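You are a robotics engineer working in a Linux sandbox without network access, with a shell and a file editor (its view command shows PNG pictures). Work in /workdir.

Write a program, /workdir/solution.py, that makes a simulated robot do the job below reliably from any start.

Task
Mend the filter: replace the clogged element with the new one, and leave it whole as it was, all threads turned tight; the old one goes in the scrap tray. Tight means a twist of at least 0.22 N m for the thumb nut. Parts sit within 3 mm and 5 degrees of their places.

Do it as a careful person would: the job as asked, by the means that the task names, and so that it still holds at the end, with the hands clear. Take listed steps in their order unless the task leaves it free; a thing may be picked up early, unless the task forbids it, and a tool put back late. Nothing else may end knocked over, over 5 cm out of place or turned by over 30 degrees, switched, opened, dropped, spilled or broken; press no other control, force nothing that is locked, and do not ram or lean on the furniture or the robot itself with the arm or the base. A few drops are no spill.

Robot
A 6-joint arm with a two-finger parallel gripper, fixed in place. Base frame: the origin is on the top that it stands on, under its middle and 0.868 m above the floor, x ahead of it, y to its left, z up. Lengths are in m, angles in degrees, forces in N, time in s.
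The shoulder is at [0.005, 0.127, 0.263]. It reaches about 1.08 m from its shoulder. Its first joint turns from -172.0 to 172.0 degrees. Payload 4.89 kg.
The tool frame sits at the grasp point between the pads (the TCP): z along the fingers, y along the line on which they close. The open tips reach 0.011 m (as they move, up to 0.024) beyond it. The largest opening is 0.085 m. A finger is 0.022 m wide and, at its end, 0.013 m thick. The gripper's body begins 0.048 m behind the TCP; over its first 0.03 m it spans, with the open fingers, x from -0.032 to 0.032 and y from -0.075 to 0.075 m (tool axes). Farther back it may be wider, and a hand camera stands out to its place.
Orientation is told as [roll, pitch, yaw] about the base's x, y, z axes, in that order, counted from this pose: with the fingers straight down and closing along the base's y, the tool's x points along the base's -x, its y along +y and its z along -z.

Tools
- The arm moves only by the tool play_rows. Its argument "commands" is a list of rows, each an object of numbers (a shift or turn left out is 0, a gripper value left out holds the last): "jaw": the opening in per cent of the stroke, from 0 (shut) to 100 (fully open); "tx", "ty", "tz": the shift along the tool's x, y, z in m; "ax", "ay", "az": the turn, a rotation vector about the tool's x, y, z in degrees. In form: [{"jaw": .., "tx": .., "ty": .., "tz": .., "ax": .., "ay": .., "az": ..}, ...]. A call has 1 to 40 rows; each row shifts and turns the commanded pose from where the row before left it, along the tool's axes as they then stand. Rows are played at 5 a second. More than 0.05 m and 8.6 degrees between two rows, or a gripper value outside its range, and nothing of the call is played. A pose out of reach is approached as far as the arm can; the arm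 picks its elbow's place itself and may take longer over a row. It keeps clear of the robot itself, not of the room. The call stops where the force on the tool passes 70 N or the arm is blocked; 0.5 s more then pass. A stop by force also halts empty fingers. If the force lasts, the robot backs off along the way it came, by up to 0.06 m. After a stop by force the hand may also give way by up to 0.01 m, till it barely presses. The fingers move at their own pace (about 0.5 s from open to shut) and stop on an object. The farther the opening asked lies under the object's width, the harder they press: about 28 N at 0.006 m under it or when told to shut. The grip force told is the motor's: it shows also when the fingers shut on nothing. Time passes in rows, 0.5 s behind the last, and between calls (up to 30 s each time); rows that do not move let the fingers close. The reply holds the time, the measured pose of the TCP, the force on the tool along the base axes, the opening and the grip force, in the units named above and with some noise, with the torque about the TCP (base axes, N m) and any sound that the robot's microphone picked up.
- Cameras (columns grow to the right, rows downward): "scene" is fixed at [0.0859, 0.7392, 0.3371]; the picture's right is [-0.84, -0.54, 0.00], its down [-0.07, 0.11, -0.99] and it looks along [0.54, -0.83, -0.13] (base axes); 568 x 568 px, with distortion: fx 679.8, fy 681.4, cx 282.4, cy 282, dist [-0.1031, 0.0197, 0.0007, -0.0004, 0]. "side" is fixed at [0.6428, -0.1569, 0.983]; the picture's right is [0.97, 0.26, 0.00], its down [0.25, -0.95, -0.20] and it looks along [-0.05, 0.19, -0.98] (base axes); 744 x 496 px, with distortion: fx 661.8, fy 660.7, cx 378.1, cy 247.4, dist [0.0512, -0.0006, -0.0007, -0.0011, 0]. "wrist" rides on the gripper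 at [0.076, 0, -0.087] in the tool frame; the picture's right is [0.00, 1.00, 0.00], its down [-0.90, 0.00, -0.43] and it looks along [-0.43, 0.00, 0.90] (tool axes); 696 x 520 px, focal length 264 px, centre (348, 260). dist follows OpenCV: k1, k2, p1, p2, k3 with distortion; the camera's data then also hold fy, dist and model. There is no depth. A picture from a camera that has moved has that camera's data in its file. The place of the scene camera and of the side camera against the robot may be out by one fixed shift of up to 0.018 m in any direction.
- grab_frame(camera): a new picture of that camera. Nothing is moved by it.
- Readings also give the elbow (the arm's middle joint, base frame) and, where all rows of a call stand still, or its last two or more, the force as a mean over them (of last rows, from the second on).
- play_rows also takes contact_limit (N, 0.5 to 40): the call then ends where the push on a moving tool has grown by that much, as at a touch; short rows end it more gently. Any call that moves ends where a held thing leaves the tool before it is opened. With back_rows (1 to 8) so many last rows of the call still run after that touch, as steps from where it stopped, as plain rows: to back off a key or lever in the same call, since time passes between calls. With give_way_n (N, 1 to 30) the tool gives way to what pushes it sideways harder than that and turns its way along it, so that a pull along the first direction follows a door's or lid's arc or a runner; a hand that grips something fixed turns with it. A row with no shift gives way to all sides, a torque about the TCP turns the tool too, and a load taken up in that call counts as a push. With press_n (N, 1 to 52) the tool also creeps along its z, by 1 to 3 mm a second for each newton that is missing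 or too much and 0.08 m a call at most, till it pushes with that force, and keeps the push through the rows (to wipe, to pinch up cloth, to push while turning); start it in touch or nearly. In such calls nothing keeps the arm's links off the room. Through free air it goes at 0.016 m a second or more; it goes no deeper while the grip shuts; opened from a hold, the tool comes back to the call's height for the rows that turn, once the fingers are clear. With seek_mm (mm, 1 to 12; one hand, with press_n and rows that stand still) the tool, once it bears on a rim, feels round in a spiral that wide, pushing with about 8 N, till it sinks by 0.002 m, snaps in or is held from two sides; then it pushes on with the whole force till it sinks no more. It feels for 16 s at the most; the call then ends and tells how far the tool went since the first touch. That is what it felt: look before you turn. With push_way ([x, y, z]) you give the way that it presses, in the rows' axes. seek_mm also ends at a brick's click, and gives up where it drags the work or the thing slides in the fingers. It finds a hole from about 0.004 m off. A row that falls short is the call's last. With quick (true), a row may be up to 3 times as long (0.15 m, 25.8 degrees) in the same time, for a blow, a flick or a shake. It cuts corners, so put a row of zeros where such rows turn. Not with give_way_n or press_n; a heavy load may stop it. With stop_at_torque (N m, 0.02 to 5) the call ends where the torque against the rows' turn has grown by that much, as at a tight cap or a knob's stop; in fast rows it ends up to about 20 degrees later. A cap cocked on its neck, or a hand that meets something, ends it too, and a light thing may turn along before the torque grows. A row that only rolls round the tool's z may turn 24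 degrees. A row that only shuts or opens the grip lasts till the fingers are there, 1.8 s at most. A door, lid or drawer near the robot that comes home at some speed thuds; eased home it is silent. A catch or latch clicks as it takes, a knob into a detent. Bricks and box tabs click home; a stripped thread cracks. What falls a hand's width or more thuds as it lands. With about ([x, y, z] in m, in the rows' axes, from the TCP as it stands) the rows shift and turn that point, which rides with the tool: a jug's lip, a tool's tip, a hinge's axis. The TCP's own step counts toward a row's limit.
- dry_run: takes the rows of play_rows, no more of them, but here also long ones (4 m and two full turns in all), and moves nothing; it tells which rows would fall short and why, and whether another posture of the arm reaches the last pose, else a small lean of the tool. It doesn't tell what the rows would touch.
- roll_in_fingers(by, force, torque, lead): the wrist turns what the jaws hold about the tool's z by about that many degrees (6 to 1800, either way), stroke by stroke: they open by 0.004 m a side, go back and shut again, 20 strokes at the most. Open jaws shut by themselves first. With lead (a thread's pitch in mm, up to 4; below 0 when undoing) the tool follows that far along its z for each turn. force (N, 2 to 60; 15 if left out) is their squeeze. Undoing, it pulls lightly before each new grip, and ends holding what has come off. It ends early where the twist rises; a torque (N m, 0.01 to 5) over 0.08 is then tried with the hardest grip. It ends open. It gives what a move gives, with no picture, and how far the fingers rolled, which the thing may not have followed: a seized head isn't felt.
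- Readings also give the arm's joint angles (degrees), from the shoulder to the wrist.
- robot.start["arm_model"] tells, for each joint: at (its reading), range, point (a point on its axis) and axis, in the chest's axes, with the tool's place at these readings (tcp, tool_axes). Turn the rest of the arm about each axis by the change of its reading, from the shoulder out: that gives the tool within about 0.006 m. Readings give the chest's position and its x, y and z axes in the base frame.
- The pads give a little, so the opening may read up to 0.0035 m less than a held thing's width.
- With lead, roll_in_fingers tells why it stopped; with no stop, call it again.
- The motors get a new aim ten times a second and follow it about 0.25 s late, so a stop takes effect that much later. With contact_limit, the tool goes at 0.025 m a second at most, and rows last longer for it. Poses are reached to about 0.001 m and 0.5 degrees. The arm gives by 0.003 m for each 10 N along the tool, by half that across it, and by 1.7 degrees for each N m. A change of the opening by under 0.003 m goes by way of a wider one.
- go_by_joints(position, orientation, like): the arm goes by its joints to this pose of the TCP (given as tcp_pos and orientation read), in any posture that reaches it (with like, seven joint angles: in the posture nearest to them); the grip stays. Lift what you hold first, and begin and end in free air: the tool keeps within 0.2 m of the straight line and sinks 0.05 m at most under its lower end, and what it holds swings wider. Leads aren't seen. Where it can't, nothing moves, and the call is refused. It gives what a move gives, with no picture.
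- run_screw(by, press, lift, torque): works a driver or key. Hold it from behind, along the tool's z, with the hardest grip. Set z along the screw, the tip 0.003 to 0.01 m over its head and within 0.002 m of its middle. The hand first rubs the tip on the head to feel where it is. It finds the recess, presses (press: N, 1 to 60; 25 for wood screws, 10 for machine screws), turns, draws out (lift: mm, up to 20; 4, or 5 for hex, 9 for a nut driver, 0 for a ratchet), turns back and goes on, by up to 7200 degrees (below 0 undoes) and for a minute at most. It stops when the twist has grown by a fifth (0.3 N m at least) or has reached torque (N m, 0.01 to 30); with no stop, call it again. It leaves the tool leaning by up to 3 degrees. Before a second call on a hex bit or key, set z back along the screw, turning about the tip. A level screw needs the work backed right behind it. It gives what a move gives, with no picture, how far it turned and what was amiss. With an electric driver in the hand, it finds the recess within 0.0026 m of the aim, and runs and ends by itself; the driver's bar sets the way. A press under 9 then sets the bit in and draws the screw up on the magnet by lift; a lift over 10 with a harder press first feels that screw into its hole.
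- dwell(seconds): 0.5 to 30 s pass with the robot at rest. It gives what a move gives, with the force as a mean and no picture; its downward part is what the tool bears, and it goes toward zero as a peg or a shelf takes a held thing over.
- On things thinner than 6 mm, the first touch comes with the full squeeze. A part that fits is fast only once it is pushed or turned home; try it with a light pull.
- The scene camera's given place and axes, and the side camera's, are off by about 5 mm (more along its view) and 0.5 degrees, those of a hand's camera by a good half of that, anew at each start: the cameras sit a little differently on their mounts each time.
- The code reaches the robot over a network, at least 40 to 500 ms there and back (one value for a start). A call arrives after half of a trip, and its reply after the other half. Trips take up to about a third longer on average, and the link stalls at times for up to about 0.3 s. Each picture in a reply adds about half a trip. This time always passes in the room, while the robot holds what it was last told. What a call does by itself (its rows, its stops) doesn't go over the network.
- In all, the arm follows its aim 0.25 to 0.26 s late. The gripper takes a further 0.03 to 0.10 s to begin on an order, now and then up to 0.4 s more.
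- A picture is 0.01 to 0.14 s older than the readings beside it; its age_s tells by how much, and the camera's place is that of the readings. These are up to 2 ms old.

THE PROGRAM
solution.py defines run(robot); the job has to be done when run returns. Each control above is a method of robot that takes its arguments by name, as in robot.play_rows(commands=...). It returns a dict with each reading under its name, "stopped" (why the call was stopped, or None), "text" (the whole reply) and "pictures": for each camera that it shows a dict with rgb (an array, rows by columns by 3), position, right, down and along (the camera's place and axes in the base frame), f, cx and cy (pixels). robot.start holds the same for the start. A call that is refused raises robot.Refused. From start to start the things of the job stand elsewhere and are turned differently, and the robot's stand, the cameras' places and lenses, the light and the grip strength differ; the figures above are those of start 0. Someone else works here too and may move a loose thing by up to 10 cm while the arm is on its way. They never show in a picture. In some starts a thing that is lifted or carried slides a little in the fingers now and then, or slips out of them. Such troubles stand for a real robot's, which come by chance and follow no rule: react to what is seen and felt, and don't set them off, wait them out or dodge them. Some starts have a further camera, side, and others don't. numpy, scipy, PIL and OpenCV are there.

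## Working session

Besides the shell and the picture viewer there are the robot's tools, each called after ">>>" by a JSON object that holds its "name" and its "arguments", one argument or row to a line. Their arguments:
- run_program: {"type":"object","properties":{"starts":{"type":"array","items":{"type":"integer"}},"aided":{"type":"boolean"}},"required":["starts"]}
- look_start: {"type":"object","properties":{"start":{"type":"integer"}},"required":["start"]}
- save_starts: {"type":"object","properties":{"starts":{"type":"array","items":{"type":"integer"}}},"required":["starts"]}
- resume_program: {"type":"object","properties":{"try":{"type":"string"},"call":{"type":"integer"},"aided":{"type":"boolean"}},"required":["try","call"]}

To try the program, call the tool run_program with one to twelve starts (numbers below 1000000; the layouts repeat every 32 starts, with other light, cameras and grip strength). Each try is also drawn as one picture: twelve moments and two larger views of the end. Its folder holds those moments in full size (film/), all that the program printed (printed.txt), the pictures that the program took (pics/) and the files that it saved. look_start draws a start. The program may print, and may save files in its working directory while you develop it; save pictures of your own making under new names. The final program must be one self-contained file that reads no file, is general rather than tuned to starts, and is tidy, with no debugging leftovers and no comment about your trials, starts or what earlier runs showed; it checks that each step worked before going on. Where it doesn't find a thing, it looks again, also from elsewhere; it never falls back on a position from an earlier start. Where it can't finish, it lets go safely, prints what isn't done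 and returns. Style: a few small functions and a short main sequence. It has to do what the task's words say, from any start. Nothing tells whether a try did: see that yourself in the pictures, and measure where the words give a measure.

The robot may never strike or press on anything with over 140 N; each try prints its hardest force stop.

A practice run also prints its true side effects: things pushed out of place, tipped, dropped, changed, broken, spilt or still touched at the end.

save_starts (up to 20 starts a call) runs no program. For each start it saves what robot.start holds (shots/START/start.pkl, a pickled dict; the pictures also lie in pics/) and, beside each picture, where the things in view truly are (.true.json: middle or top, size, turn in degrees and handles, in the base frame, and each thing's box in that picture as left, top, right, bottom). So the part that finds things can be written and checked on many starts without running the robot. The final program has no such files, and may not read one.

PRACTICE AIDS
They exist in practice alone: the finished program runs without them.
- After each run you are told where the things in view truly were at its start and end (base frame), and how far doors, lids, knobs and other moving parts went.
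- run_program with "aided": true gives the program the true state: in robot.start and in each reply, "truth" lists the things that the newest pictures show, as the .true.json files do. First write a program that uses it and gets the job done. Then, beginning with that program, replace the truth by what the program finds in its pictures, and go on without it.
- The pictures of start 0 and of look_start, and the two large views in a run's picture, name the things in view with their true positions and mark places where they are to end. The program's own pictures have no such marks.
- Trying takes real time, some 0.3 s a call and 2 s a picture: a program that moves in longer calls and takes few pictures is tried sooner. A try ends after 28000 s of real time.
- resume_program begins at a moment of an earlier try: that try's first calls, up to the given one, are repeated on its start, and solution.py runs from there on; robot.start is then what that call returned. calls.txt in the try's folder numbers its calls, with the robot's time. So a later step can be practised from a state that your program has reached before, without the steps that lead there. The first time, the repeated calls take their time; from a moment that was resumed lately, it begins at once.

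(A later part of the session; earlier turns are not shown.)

>>> {"name": "run_program", "arguments": {
  "starts": [2048,2051,2056,2060,2061,2062,2068,2070,2072,2074,2078,2057]
}}

```text
start 2048: the program ran to its end; ended at 833 s after 191 calls; force stops 0; side effects: none; picture: runs/054_start2048/film.png
truly, at the start (base frame, m): element middle [0.543, 0.018, 0.027], turned 57.0 degrees; filter bowl middle [0.7, -0.015, 0.073], turned -180.0 degrees; thumb nut middle [0.7, -0.015, 0.116], turned -180.0 degrees; clogged element middle [0.7, -0.015, 0.067], turned -180.0 degrees; scrap tray top [0.87, -0.01, 0.004], turned -180.0 degrees; gauge lift lever middle [0.492, -0.421, 0.148], turned to -0.0 degrees (shut 0.0, open 50.0); gauge plunger middle [0.54, -0.44, 0.069], slid to -0.0 (shut 0.0, open 0.026); sanding block middle [0.5, -0.23, 0.015], turned -176.0 degrees; chip brush middle [0.655, -0.275, 0.008], turned -90.0 degrees; sponge middle [0.34, -0.23, 0.016]; bench scale middle [0.32, -0.46, 0.009], turned -180.0 degrees; bench scale tare button middle [0.265, -0.374, 0.019], slid to -0.0 (shut 0.0, open 0.002); emergency stop middle [0.717, -0.601, 0.1], slid to 0.0 (shut 0.0, open 0.008); engraving bit middle [0.754, -0.46, 0.032], turned -180.0 degrees
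truly, at the end (base frame, m): element middle [0.7, -0.016, 0.067], turned 43.0 degrees; filter bowl middle [0.7, -0.015, 0.073], turned -179.0 degrees; thumb nut middle [0.7, -0.015, 0.116], turned -149.0 degrees; clogged element middle [0.865, -0.007, 0.031], turned 180.0 degrees; scrap tray top [0.87, -0.01, 0.004], turned 180.0 degrees; scrap tray middle [0.87, -0.01, 0.011], turned 180.0 degrees; engraved plate middle [0.885, -0.25, 0.008], turned -179.0 degrees; outfeed tray middle [0.81, -0.25, 0.007], turned 180.0 degrees; black plate middle [1.016, -0.25, 0.008], turned -179.0 degrees; chip brush middle [0.655, -0.275, 0.008], turned -90.0 degrees; black plate middle [1.09, -0.25, 0.008], turned 178.0 degrees; infeed tray middle [1.09, -0.25, 0.007], turned -180.0 degrees; top tool cabinet drawer middle [0.715, -0.041, -0.169], slid to 0.0 (shut 0.0, open 0.375); black plate middle [1.165, -0.25, 0.008], turned -179.0 degrees; sanding block middle [0.5, -0.23, 0.015], turned -176.0 degrees; engraving bit middle [0.754, -0.46, 0.032], turned -180.0 degrees
truly, parts that move: gauge lift lever turns from 0 (shut) to 50 (open) degrees: -0 at the start, -0 to -0 on the way, -0 at the end; gauge plunger slides from 0 (shut) to 26 (open) mm: -0 at the start, -0 to -0 on the way, -0 at the end; bench scale tare button slides from 0 (shut) to 2 (open) mm: -0 at the start, -0 to -0 on the way, -0 at the end; emergency stop slides from 0 (shut) to 8 (open) mm: 0 at the start, 0 to 0 on the way, 0 at the end; top tool cabinet drawer slides from 0 (shut) to 375 (open) mm: 0 at the start, 0 to 0 on the way, 0 at the end; second tool cabinet drawer slides from 0 (shut) to 375 (open) mm: 0 at the start, 0 to 0 on the way, 0 at the end; third tool cabinet drawer slides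 from 0 (shut) to 375 (open) mm: 0 at the start, 0 to 0 on the way, 0 at the end
Trying again: the thumb nut has moved
The filter is mended.

start 2051: the program ran to its end; ended at 813 s after 175 calls; force stops 0; side effects: none; picture: runs/054_start2051/film.png
truly, at the start (base frame, m): element middle [0.468, 0.005, 0.027], turned -130.0 degrees; filter bowl middle [0.6, -0.015, 0.073], turned -180.0 degrees; thumb nut middle [0.6, -0.015, 0.116], turned -180.0 degrees; clogged element middle [0.6, -0.015, 0.067], turned -180.0 degrees; scrap tray top [0.77, -0.01, 0.004], turned -180.0 degrees; scrap tray middle [0.77, -0.01, 0.011], turned -180.0 degrees
truly, at the end (base frame, m): element middle [0.6, -0.015, 0.067], turned -125.0 degrees; filter bowl middle [0.6, -0.014, 0.073], turned 179.0 degrees; thumb nut middle [0.6, -0.015, 0.116], turned 143.0 degrees; clogged element middle [0.768, -0.008, 0.031], turned 180.0 degrees; scrap tray top [0.77, -0.01, 0.004], turned -180.0 degrees; scrap tray middle [0.77, -0.01, 0.011], turned -180.0 degrees; engraved plate middle [0.785, -0.25, 0.008], turned -179.0 degrees; outfeed tray middle [0.71, -0.25, 0.007], turned 180.0 degrees; black plate middle [0.916, -0.25, 0.008], turned -179.0 degrees; black plate middle [0.99, -0.25, 0.008], turned 178.0 degrees; chip brush middle [0.555, -0.275, 0.008], turned -90.0 degrees; infeed tray middle [0.99, -0.25, 0.007], turned -180.0 degrees; top tool cabinet drawer middle [0.615, -0.041, -0.169], slid to 0.0 (shut 0.0, open 0.375); black plate middle [1.065, -0.25, 0.008], turned -179.0 degrees; sanding block middle [0.4, -0.23, 0.015], turned -176.0 degrees; engraving bit middle [0.718, -0.46, 0.032], turned -180.0 degrees
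truly, parts that move: top tool cabinet drawer slides from 0 (shut) to 375 (open) mm: 0 at the start, 0 to 0 on the way, 0 at the end; second tool cabinet drawer slides from 0 (shut) to 375 (open) mm: 0 at the start, 0 to 0 on the way, 0 at the end; gauge lift lever turns from 0 (shut) to 50 (open) degrees: -0 at the start, -0 to -0 on the way, -0 at the end; gauge plunger slides from 0 (shut) to 26 (open) mm: -0 at the start, -0 to -0 on the way, -0 at the end; third tool cabinet drawer slides from 0 (shut) to 375 (open) mm: 0 at the start, 0 to 0 on the way, 0 at the end
The filter is mended.

start 2056: the program ran to its end; ended at 852 s after 181 calls; force stops 0; side effects: none; picture: runs/054_start2056/film.png
truly, at the start (base frame, m): element middle [0.576, 0.065, 0.027], turned 11.0 degrees; filter bowl middle [0.7, 0.085, 0.073], turned -180.0 degrees; thumb nut middle [0.7, 0.085, 0.116], turned -180.0 degrees; clogged element middle [0.7, 0.085, 0.067], turned -180.0 degrees; scrap tray top [0.87, 0.09, 0.004], turned -180.0 degrees
truly, at the end (base frame, m): element middle [0.7, 0.085, 0.067], turned -2.0 degrees; filter bowl middle [0.7, 0.084, 0.073], turned -179.0 degrees; thumb nut middle [0.7, 0.085, 0.116], turned 148.0 degrees; clogged element middle [0.864, 0.086, 0.031], turned 180.0 degrees; scrap tray top [0.87, 0.09, 0.004], turned -180.0 degrees; scrap tray middle [0.87, 0.09, 0.011], turned -180.0 degrees; engraved plate middle [0.885, -0.15, 0.008], turned -179.0 degrees; outfeed tray middle [0.81, -0.15, 0.007], turned 180.0 degrees; black plate middle [1.016, -0.15, 0.008], turned -179.0 degrees; chip brush middle [0.655, -0.175, 0.008], turned -90.0 degrees; black plate middle [1.09, -0.15, 0.008], turned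 178.0 degrees; infeed tray middle [1.09, -0.15, 0.007], turned -180.0 degrees; top tool cabinet drawer middle [0.715, 0.059, -0.169], slid to 0.0 (shut 0.0, open 0.375); sanding block middle [0.5, -0.13, 0.015], turned -176.0 degrees; engraving bit middle [0.818, -0.36, 0.032], turned -180.0 degrees; engraving bit middle [0.786, -0.36, 0.032], turned -180.0 degrees
truly, parts that move: gauge lift lever turns from 0 (shut) to 50 (open) degrees: -0 at the start, -0 to -0 on the way, -0 at the end; top tool cabinet drawer slides from 0 (shut) to 375 (open) mm: 0 at the start, 0 to 0 on the way, 0 at the end; second tool cabinet drawer slides from 0 (shut) to 375 (open) mm: 0 at the start, 0 to 0 on the way, 0 at the end; gauge plunger slides from 0 (shut) to 26 (open) mm: -0 at the start, -0 to -0 on the way, -0 at the end; bench scale tare button slides from 0 (shut) to 2 (open) mm: -0 at the start, -0 to -0 on the way, -0 at the end
The filter is mended.

start 2060: the program ran to its end; ended at 786 s after 176 calls; force stops 0; side effects: none; picture: runs/054_start2060/film.png
truly, at the start (base frame, m): element middle [0.526, 0.123, 0.027], turned 106.0 degrees; filter bowl middle [0.7, 0.085, 0.073], turned 180.0 degrees; thumb nut middle [0.7, 0.085, 0.116], turned 180.0 degrees; clogged element middle [0.7, 0.085, 0.067], turned 180.0 degrees; scrap tray top [0.87, 0.09, 0.004], turned 180.0 degrees
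truly, at the end (base frame, m): element middle [0.701, 0.085, 0.067], turned 108.0 degrees; filter bowl middle [0.699, 0.085, 0.073], turned 180.0 degrees; thumb nut middle [0.7, 0.085, 0.116], turned 150.0 degrees; clogged element middle [0.869, 0.088, 0.031], turned 180.0 degrees; scrap tray top [0.87, 0.09, 0.004], turned 180.0 degrees; scrap tray middle [0.87, 0.09, 0.011], turned 180.0 degrees; engraved plate middle [0.885, -0.15, 0.008], turned -179.0 degrees; outfeed tray middle [0.81, -0.15, 0.007], turned 180.0 degrees; black plate middle [1.016, -0.15, 0.008], turned -180.0 degrees; black plate middle [1.09, -0.15, 0.008], turned 178.0 degrees; infeed tray middle [1.09, -0.15, 0.007], turned 180.0 degrees; chip brush middle [0.655, -0.175, 0.008], turned -90.0 degrees; top tool cabinet drawer middle [0.715, 0.058, -0.169], slid to 0.0 (shut 0.0, open 0.375); sanding block middle [0.5, -0.13, 0.015], turned -176.0 degrees; engraving bit middle [0.818, -0.36, 0.032], turned 180.0 degrees; engraving bit middle [0.786, -0.36, 0.032], turned 180.0 degrees
truly, parts that move: gauge lift lever turns from 0 (shut) to 50 (open) degrees: -0 at the start, -0 to -0 on the way, -0 at the end; top tool cabinet drawer slides from 0 (shut) to 375 (open) mm: 0 at the start, 0 to 0 on the way, 0 at the end; gauge plunger slides from 0 (shut) to 26 (open) mm: -0 at the start, -0 to -0 on the way, -0 at the end; bench scale tare button slides from 0 (shut) to 2 (open) mm: -0 at the start, -0 to -0 on the way, -0 at the end
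The filter is mended.

start 2061: the program ran to its end; ended at 830 s after 176 calls; force stops 0; side effects: none; picture: runs/054_start2061/film.png
truly, at the start (base frame, m): element middle [1.011, 0.025, 0.027], turned -153.0 degrees; filter bowl middle [0.8, 0.015, 0.073], turned 0.0 degrees; thumb nut middle [0.8, 0.015, 0.116], turned 0.0 degrees; clogged element middle [0.8, 0.015, 0.067], turned 0.0 degrees; scrap tray top [0.63, 0.01, 0.004], turned 0.0 degrees
truly, at the end (base frame, m): element middle [0.8, 0.015, 0.067], turned -163.0 degrees; filter bowl middle [0.8, 0.014, 0.073], turned 0.0 degrees; thumb nut middle [0.8, 0.015, 0.116], turned -43.0 degrees; clogged element middle [0.633, 0.013, 0.031], turned -1.0 degrees; scrap tray top [0.63, 0.01, 0.004], turned 0.0 degrees; scrap tray middle [0.63, 0.01, 0.011], turned 0.0 degrees; engraved plate middle [0.615, 0.25, 0.008], turned 1.0 degrees; outfeed tray middle [0.69, 0.25, 0.007], turned 0.0 degrees; black plate middle [0.484, 0.25, 0.008], turned 0.0 degrees; top tool cabinet drawer middle [0.785, 0.041, -0.169], slid to 0.0 (shut 0.0, open 0.375); black plate middle [0.41, 0.25, 0.008], turned -2.0 degrees; infeed tray middle [0.41, 0.25, 0.007], turned 0.0 degrees; chip brush middle [0.845, 0.275, 0.008], turned 90.0 degrees; black plate middle [0.335, 0.25, 0.008], turned 1.0 degrees
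truly, parts that move: top tool cabinet drawer slides from 0 (shut) to 375 (open) mm: 0 at the start, 0 to 0 on the way, 0 at the end; second tool cabinet drawer slides from 0 (shut) to 375 (open) mm: 0 at the start, 0 to 0 on the way, 0 at the end; gauge lift lever turns from 0 (shut) to 50 (open) degrees: -0 at the start, -0 to -0 on the way, -0 at the end; gauge plunger slides from 0 (shut) to 26 (open) mm: -0 at the start, -0 to -0 on the way, -0 at the end; third tool cabinet drawer slides from 0 (shut) to 375 (open) mm: 0 at the start, 0 to 0 on the way, 0 at the end; bench scale tare button slides from 0 (shut) to 2 (open) mm: -0 at the start, -0 to -0 on the way, -0 at the end
The filter is mended.

start 2062: the program ran to its end; ended at 779 s after 175 calls; force stops 0; side effects: none; picture: runs/054_start2062/film.png
truly, at the start (base frame, m): element middle [0.453, -0.041, 0.027], turned 61.0 degrees; filter bowl middle [0.6, -0.015, 0.073], turned 180.0 degrees; thumb nut middle [0.6, -0.015, 0.116], turned 180.0 degrees; clogged element middle [0.6, -0.015, 0.067], turned 180.0 degrees; scrap tray top [0.77, -0.01, 0.004], turned 180.0 degrees
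truly, at the end (base frame, m): element middle [0.6, -0.015, 0.067], turned 21.0 degrees; filter bowl middle [0.6, -0.016, 0.073], turned -164.0 degrees; thumb nut middle [0.6, -0.015, 0.116], turned 156.0 degrees; clogged element middle [0.763, -0.016, 0.031], turned -180.0 degrees; scrap tray top [0.77, -0.01, 0.004], turned 180.0 degrees; scrap tray middle [0.77, -0.01, 0.011], turned 180.0 degrees; engraved plate middle [0.785, -0.25, 0.008], turned -179.0 degrees; outfeed tray middle [0.71, -0.25, 0.007], turned 180.0 degrees; black plate middle [0.916, -0.25, 0.008], turned -180.0 degrees; top tool cabinet drawer middle [0.615, -0.042, -0.169], slid to 0.0 (shut 0.0, open 0.375); black plate middle [0.99, -0.25, 0.008], turned 178.0 degrees; infeed tray middle [0.99, -0.25, 0.007], turned 180.0 degrees; chip brush middle [0.555, -0.275, 0.008], turned -90.0 degrees; black plate middle [1.065, -0.25, 0.008], turned -179.0 degrees
truly, parts that move: top tool cabinet drawer slides from 0 (shut) to 375 (open) mm: 0 at the start, 0 to 0 on the way, 0 at the end; second tool cabinet drawer slides from 0 (shut) to 375 (open) mm: 0 at the start, 0 to 0 on the way, 0 at the end; gauge lift lever turns from 0 (shut) to 50 (open) degrees: -0 at the start, -0 to -0 on the way, -0 at the end; gauge plunger slides from 0 (shut) to 26 (open) mm: -0 at the start, -0 to -0 on the way, -0 at the end; bench scale tare button slides from 0 (shut) to 2 (open) mm: -0 at the start, -0 to -0 on the way, -0 at the end
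The filter is mended.

start 2068: the program ran to its end; ended at 758 s after 177 calls; force stops 0; side effects: none; picture: runs/054_start2068/film.png
truly, at the start (base frame, m): element middle [0.321, -0.494, 0.027], turned -118.0 degrees; filter bowl middle [0.414, -0.435, 0.073], turned 135.0 degrees; thumb nut middle [0.414, -0.435, 0.116], turned 135.0 degrees; clogged element middle [0.414, -0.435, 0.067], turned 135.0 degrees; scrap tray top [0.537, -0.552, 0.004], turned 135.0 degrees; gauge lift lever middle [-0.02, -0.575, 0.148], turned to -0.0 degrees (shut 0.0, open 50.0); gauge plunger middle [0.0, -0.622, 0.069], slid to -0.0 (shut 0.0, open 0.026); sanding block middle [0.12, -0.445, 0.015], turned 139.0 degrees; bench scale middle [-0.17, -0.481, 0.009], turned 135.0 degrees; emergency stop middle [0.012, -0.861, 0.1], slid to 0.0 (shut 0.0, open 0.008); chip brush middle [0.198, -0.587, 0.008], turned -135.0 degrees; bench scale tare button middle [-0.148, -0.381, 0.019], slid to -0.0 (shut 0.0, open 0.002); sponge middle [0.007, -0.332, 0.016]; engraving bit middle [0.137, -0.788, 0.032], turned 135.0 degrees; engraving bit middle [0.16, -0.81, 0.032], turned 135.0 degrees; bit block middle [0.148, -0.799, 0.012], turned 135.0 degrees
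truly, at the end (base frame, m): element middle [0.414, -0.435, 0.067], turned -59.0 degrees; filter bowl middle [0.413, -0.435, 0.073], turned 135.0 degrees; thumb nut middle [0.414, -0.435, 0.116], turned 114.0 degrees; clogged element middle [0.539, -0.544, 0.031], turned 134.0 degrees; scrap tray top [0.537, -0.552, 0.004], turned 135.0 degrees; scrap tray middle [0.537, -0.552, 0.011], turned 135.0 degrees; engraved plate middle [0.378, -0.732, 0.008], turned 136.0 degrees; outfeed tray middle [0.325, -0.679, 0.007], turned 135.0 degrees; black plate middle [0.471, -0.824, 0.008], turned 136.0 degrees; chip brush middle [0.198, -0.587, 0.008], turned -135.0 degrees; black plate middle [0.523, -0.877, 0.008], turned 133.0 degrees; infeed tray middle [0.523, -0.877, 0.007], turned 135.0 degrees; top tool cabinet drawer middle [0.406, -0.464, -0.169], slid to 0.0 (shut 0.0, open 0.375); black plate middle [0.576, -0.93, 0.008], turned 136.0 degrees; sanding block middle [0.12, -0.445, 0.015], turned 139.0 degrees; engraving bit middle [0.182, -0.833, 0.032], turned 135.0 degrees
truly, parts that move: gauge lift lever turns from 0 (shut) to 50 (open) degrees: -0 at the start, -0 to -0 on the way, -0 at the end; gauge plunger slides from 0 (shut) to 26 (open) mm: -0 at the start, -0 to -0 on the way, -0 at the end; emergency stop slides from 0 (shut) to 8 (open) mm: 0 at the start, 0 to 0 on the way, 0 at the end; bench scale tare button slides from 0 (shut) to 2 (open) mm: -0 at the start, -0 to -0 on the way, -0 at the end; top tool cabinet drawer slides from 0 (shut) to 375 (open) mm: 0 at the start, 0 to 0 on the way, 0 at the end; second tool cabinet drawer slides from 0 (shut) to 375 (open) mm: 0 at the start, 0 to 0 on the way, 0 at the end; third tool cabinet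 drawer slides from 0 (shut) to 375 (open) mm: 0 at the start, 0 to 0 on the way, 0 at the end
The filter is mended.

start 2070: the program ran to its end; ended at 801 s after 177 calls; force stops 0; side effects: none; picture: runs/054_start2070/film.png
truly, at the start (base frame, m): element middle [1.011, 0.081, 0.027], turned -11.0 degrees; filter bowl middle [0.8, 0.015, 0.073], turned 0.0 degrees; thumb nut middle [0.8, 0.015, 0.116], turned 0.0 degrees; clogged element middle [0.8, 0.015, 0.067], turned 0.0 degrees; scrap tray top [0.63, 0.01, 0.004], turned 0.0 degrees; buffer tray middle [0.48, 0.44, 0.007], turned 0.0 degrees; black plate middle [0.41, 0.25, 0.008], turned -2.0 degrees; black plate middle [0.335, 0.25, 0.008], turned 1.0 degrees; infeed tray middle [0.41, 0.25, 0.007], turned 0.0 degrees; black plate middle [0.484, 0.25, 0.008], turned 0.0 degrees; miscut plate middle [0.52, 0.572, 0.004], turned 91.0 degrees
truly, at the end (base frame, m): element middle [0.8, 0.015, 0.067], turned -24.0 degrees; filter bowl middle [0.801, 0.015, 0.073], turned 1.0 degrees; thumb nut middle [0.8, 0.015, 0.116], turned -43.0 degrees; clogged element middle [0.633, 0.011, 0.031], turned 0.0 degrees; scrap tray top [0.63, 0.01, 0.004], turned 0.0 degrees; scrap tray middle [0.63, 0.01, 0.011], turned 0.0 degrees; engraved plate middle [0.615, 0.25, 0.008], turned 1.0 degrees; outfeed tray middle [0.69, 0.25, 0.007], turned 0.0 degrees; black plate middle [0.484, 0.25, 0.008], turned 0.0 degrees; top tool cabinet drawer middle [0.785, 0.041, -0.169], slid to 0.0 (shut 0.0, open 0.375); black plate middle [0.41, 0.25, 0.008], turned -2.0 degrees; infeed tray middle [0.41, 0.25, 0.007], turned 0.0 degrees; chip brush middle [0.845, 0.275, 0.008], turned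 90.0 degrees; black plate middle [0.335, 0.25, 0.008], turned 1.0 degrees
truly, parts that move: top tool cabinet drawer slides from 0 (shut) to 375 (open) mm: 0 at the start, 0 to 0 on the way, 0 at the end; gauge lift lever turns from 0 (shut) to 50 (open) degrees: -0 at the start, -0 to -0 on the way, -0 at the end; gauge plunger slides from 0 (shut) to 26 (open) mm: -0 at the start, -0 to -0 on the way, -0 at the end; second tool cabinet drawer slides from 0 (shut) to 375 (open) mm: 0 at the start, 0 to 0 on the way, 0 at the end; bench scale tare button slides from 0 (shut) to 2 (open) mm: -0 at the start, -0 to -0 on the way, -0 at the end
The filter is mended.

start 2072: the program ran to its end; ended at 757 s after 177 calls; force stops 0; side effects: none; picture: runs/054_start2072/film.png
truly, at the start (base frame, m): element middle [0.439, -0.049, 0.027], turned -46.0 degrees; filter bowl middle [0.6, -0.015, 0.073], turned 180.0 degrees; thumb nut middle [0.6, -0.015, 0.116], turned 180.0 degrees; clogged element middle [0.6, -0.015, 0.067], turned 180.0 degrees; scrap tray top [0.77, -0.01, 0.004], turned 180.0 degrees
truly, at the end (base frame, m): element middle [0.6, -0.015, 0.067], turned -77.0 degrees; filter bowl middle [0.6, -0.015, 0.073], turned -180.0 degrees; thumb nut middle [0.6, -0.015, 0.116], turned 158.0 degrees; clogged element middle [0.76, -0.014, 0.031], turned 180.0 degrees; scrap tray top [0.77, -0.01, 0.004], turned 180.0 degrees; scrap tray middle [0.77, -0.01, 0.011], turned 180.0 degrees; engraved plate middle [0.785, -0.25, 0.008], turned -179.0 degrees; outfeed tray middle [0.71, -0.25, 0.007], turned 180.0 degrees; black plate middle [0.916, -0.25, 0.008], turned -180.0 degrees; chip brush middle [0.555,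 -0.275, 0.008], turned -90.0 degrees; black plate middle [0.99, -0.25, 0.008], turned 178.0 degrees; infeed tray middle [0.99, -0.25, 0.007], turned 180.0 degrees; top tool cabinet drawer middle [0.615, -0.042, -0.169], slid to 0.0 (shut 0.0, open 0.375); black plate middle [1.065, -0.25, 0.008], turned -179.0 degrees; sanding block middle [0.4, -0.23, 0.015], turned -176.0 degrees; engraving bit middle [0.718, -0.46, 0.032], turned 180.0 degrees
truly, parts that move: top tool cabinet drawer slides from 0 (shut) to 375 (open) mm: 0 at the start, 0 to 0 on the way, 0 at the end; second tool cabinet drawer slides from 0 (shut) to 375 (open) mm: 0 at the start, 0 to 0 on the way, 0 at the end; gauge lift lever turns from 0 (shut) to 50 (open) degrees: -0 at the start, -0 to -0 on the way, -0 at the end; gauge plunger slides from 0 (shut) to 26 (open) mm: -0 at the start, -0 to -0 on the way, -0 at the end; third tool cabinet drawer slides from 0 (shut) to 375 (open) mm: 0 at the start, 0 to 0 on the way, 0 at the end; bench scale tare button slides from 0 (shut) to 2 (open) mm: -0 at the start, -0 to -0 on the way, -0 at the end
The filter is mended.

start 2074: the program ran to its end; ended at 759 s after 176 calls; force stops 0; side effects: none; picture: runs/054_start2074/film.png
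truly, at the start (base frame, m): element middle [0.359, -0.481, 0.027], turned -46.0 degrees; filter bowl middle [0.484, -0.506, 0.073], turned 135.0 degrees; thumb nut middle [0.484, -0.506, 0.116], turned 135.0 degrees; clogged element middle [0.484, -0.506, 0.067], turned 135.0 degrees; scrap tray top [0.608, -0.622, 0.004], turned 135.0 degrees; sanding block middle [0.191, -0.516, 0.015], turned 139.0 degrees; gauge lift lever middle [0.05, -0.646, 0.148], turned to -0.0 degrees (shut 0.0, open 50.0); sponge middle [0.078, -0.403, 0.016]; chip brush middle [0.269, -0.658, 0.008], turned -135.0 degrees
truly, at the end (base frame, m): element middle [0.485, -0.505, 0.067], turned -46.0 degrees; filter bowl middle [0.484, -0.505, 0.073], turned 135.0 degrees; thumb nut middle [0.484, -0.506, 0.116], turned 112.0 degrees; clogged element middle [0.606, -0.619, 0.031], turned 127.0 degrees; scrap tray top [0.608, -0.622, 0.004], turned 135.0 degrees; scrap tray middle [0.608, -0.622, 0.011], turned 135.0 degrees; engraved plate middle [0.449, -0.803, 0.008], turned 136.0 degrees; outfeed tray middle [0.396, -0.75, 0.007], turned 135.0 degrees; black plate middle [0.542, -0.895, 0.008], turned 135.0 degrees; chip brush middle [0.269, -0.658, 0.008], turned -135.0 degrees; black plate middle [0.594, -0.948, 0.008], turned 133.0 degrees; infeed tray middle [0.594, -0.948, 0.007], turned 135.0 degrees; top tool cabinet drawer middle [0.476, -0.535, -0.169], slid to 0.0 (shut 0.0, open 0.375); black plate middle [0.647, -1.001, 0.008], turned 136.0 degrees; sanding block middle [0.191, -0.516, 0.015], turned 139.0 degrees; engraving bit middle [0.253, -0.904, 0.032], turned 135.0 degrees
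truly, parts that move: gauge lift lever turns from 0 (shut) to 50 (open) degrees: -0 at the start, -0 to -0 on the way, -0 at the end; top tool cabinet drawer slides from 0 (shut) to 375 (open) mm: 0 at the start, 0 to 0 on the way, 0 at the end; second tool cabinet drawer slides from 0 (shut) to 375 (open) mm: 0 at the start, 0 to 0 on the way, 0 at the end; gauge plunger slides from 0 (shut) to 26 (open) mm: -0 at the start, -0 to -0 on the way, -0 at the end; bench scale tare button slides from 0 (shut) to 2 (open) mm: -0 at the start, -0 to -0 on the way, -0 at the end
The filter is mended.

start 2078: the program ran to its end; ended at 823 s after 191 calls; force stops 0; side effects: none; picture: runs/054_start2078/film.png
truly, at the start (base frame, m): element middle [0.049, 0.436, 0.027], turned 114.0 degrees; filter bowl middle [0.015, 0.7, 0.073], turned -90.0 degrees; thumb nut middle [0.015, 0.7, 0.116], turned -90.0 degrees; clogged element middle [0.015, 0.7, 0.067], turned -90.0 degrees; scrap tray top [0.01, 0.87, 0.004], turned -90.0 degrees
truly, at the end (base frame, m): element middle [0.015, 0.7, 0.067], turned 138.0 degrees; filter bowl middle [0.015, 0.699, 0.073], turned -93.0 degrees; thumb nut middle [0.015, 0.7, 0.116], turned -123.0 degrees; clogged element middle [0.014, 0.865, 0.031], turned -90.0 degrees; scrap tray top [0.01, 0.87, 0.004], turned -90.0 degrees; scrap tray middle [0.01, 0.87, 0.011], turned -90.0 degrees; engraved plate middle [0.25, 0.885, 0.008], turned -89.0 degrees; outfeed tray middle [0.25, 0.81, 0.007], turned -90.0 degrees; black plate middle [0.25, 1.016, 0.008], turned -89.0 degrees; chip brush middle [0.275, 0.655, 0.008], turned 0.0 degrees; black plate middle [0.25, 1.09, 0.008], turned -92.0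 degrees; infeed tray middle [0.25, 1.09, 0.007], turned -90.0 degrees; top tool cabinet drawer middle [0.041, 0.715, -0.169], slid to 0.0 (shut 0.0, open 0.375); black plate middle [0.25, 1.165, 0.008], turned -89.0 degrees; sanding block middle [0.23, 0.5, 0.015], turned -86.0 degrees; engraving bit middle [0.46, 0.818, 0.032], turned -90.0 degrees
truly, parts that move: gauge lift lever turns from 0 (shut) to 50 (open) degrees: -0 at the start, -0 to -0 on the way, -0 at the end; top tool cabinet drawer slides from 0 (shut) to 375 (open) mm: 0 at the start, 0 to 0 on the way, 0 at the end; second tool cabinet drawer slides from 0 (shut) to 375 (open) mm: 0 at the start, 0 to 0 on the way, 0 at the end; gauge plunger slides from 0 (shut) to 26 (open) mm: -0 at the start, -0 to -0 on the way, -0 at the end; third tool cabinet drawer slides from 0 (shut) to 375 (open) mm: 0 at the start, 0 to 0 on the way, 0 at the end; bench scale tare button slides from 0 (shut) to 2 (open) mm: -0 at the start, -0 to -0 on the way, -0 at the end
Trying again: the new element has moved
The filter is mended.

start 2057: the program ran to its end; ended at 798 s after 175 calls; force stops 0; side effects: none; picture: runs/054_start2057/film.png
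truly, at the start (base frame, m): element middle [1.043, -0.025, 0.027], turned 21.0 degrees; filter bowl middle [0.8, 0.015, 0.073], turned 0.0 degrees; thumb nut middle [0.8, 0.015, 0.116], turned 0.0 degrees; clogged element middle [0.8, 0.015, 0.067], turned 0.0 degrees; scrap tray top [0.63, 0.01, 0.004], turned 0.0 degrees
truly, at the end (base frame, m): element middle [0.8, 0.015, 0.067], turned 21.0 degrees; filter bowl middle [0.8, 0.014, 0.073], turned 0.0 degrees; thumb nut middle [0.8, 0.015, 0.116], turned 136.0 degrees; clogged element middle [0.634, 0.01, 0.031], turned 0.0 degrees; scrap tray top [0.63, 0.01, 0.004], turned 0.0 degrees; scrap tray middle [0.63, 0.01, 0.011], turned 0.0 degrees; engraved plate middle [0.615, 0.25, 0.008], turned 1.0 degrees; outfeed tray middle [0.69, 0.25, 0.007], turned 0.0 degrees; black plate middle [0.484, 0.25, 0.008], turned 0.0 degrees; top tool cabinet drawer middle [0.785, 0.041, -0.169], slid to 0.0 (shut 0.0, open 0.375); black plate middle [0.41, 0.25, 0.008], turned -2.0 degrees; infeed tray middle [0.41, 0.25, 0.007], turned 0.0 degrees; chip brush middle [0.845, 0.275, 0.008], turned 90.0 degrees; black plate middle [0.335, 0.25, 0.008], turned 1.0 degrees
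truly, parts that move: top tool cabinet drawer slides from 0 (shut) to 375 (open) mm: 0 at the start, 0 to 0 on the way, 0 at the end; second tool cabinet drawer slides from 0 (shut) to 375 (open) mm: 0 at the start, 0 to 0 on the way, 0 at the end; gauge lift lever turns from 0 (shut) to 50 (open) degrees: -0 at the start, -0 to -0 on the way, -0 at the end; gauge plunger slides from 0 (shut) to 26 (open) mm: -0 at the start, -0 to -0 on the way, -0 at the end; third tool cabinet drawer slides from 0 (shut) to 375 (open) mm: 0 at the start, 0 to 0 on the way, 0 at the end; bench scale tare button slides from 0 (shut) to 2 (open) mm: -0 at the start, -0 to -0 on the way, -0 at the end
The filter is mended.
```

```bash
cd /workdir && cmp solution.py dev/final_052.py && echo same; wc -l solution.py; python3 -m py_compile solution.py && echo compiles; grep -nE "open\(|truth|pickle|imwrite|\.save\(|start [0-9]+|trial" solution.py; ls -d runs/054_*; ls runs | tail -15
```

```text
same
1031 solution.py
compiles
runs/054_start2048
runs/054_start2051
runs/054_start2056
runs/054_start2057
runs/054_start2060
runs/054_start2061
runs/054_start2062
runs/054_start2068
runs/054_start2070
runs/054_start2072
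runs/054_start2074
runs/054_start2078
049_start365
050_start365
051_start365
054_start2048
054_start2051
054_start2056
054_start2057
054_start2060
054_start2061
054_start2062
054_start2068
054_start2070
054_start2072
054_start2074
054_start2078
```

View /workdir/runs/054_start2078/film.png

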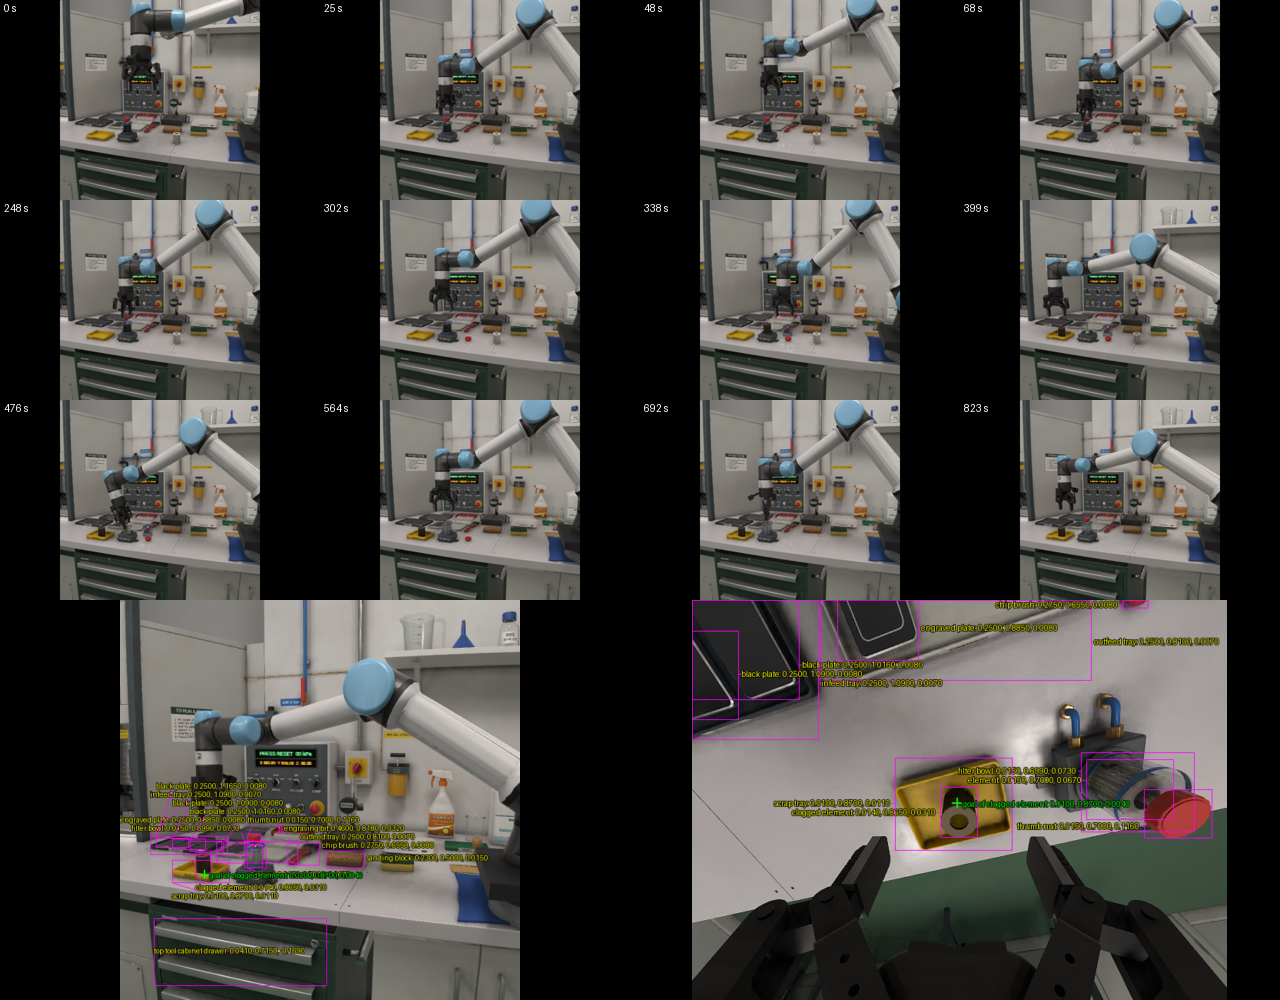

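```bash
cd /workdir; for d in runs/054_*; do echo "== $d"; cat $d/printed.txt | tail -8; done
```

```text
== runs/054_start2048
Trying again: the thumb nut has moved
The filter is mended.
== runs/054_start2051
The filter is mended.
== runs/054_start2056
The filter is mended.
== runs/054_start2057
The filter is mended.
== runs/054_start2060
The filter is mended.
== runs/054_start2061
The filter is mended.
== runs/054_start2062
The filter is mended.
== runs/054_start2068
The filter is mended.
== runs/054_start2070
The filter is mended.
== runs/054_start2072
The filter is mended.
== runs/054_start2074
The filter is mended.
== runs/054_start2078
Trying again: the new element has moved
The filter is mended.
```

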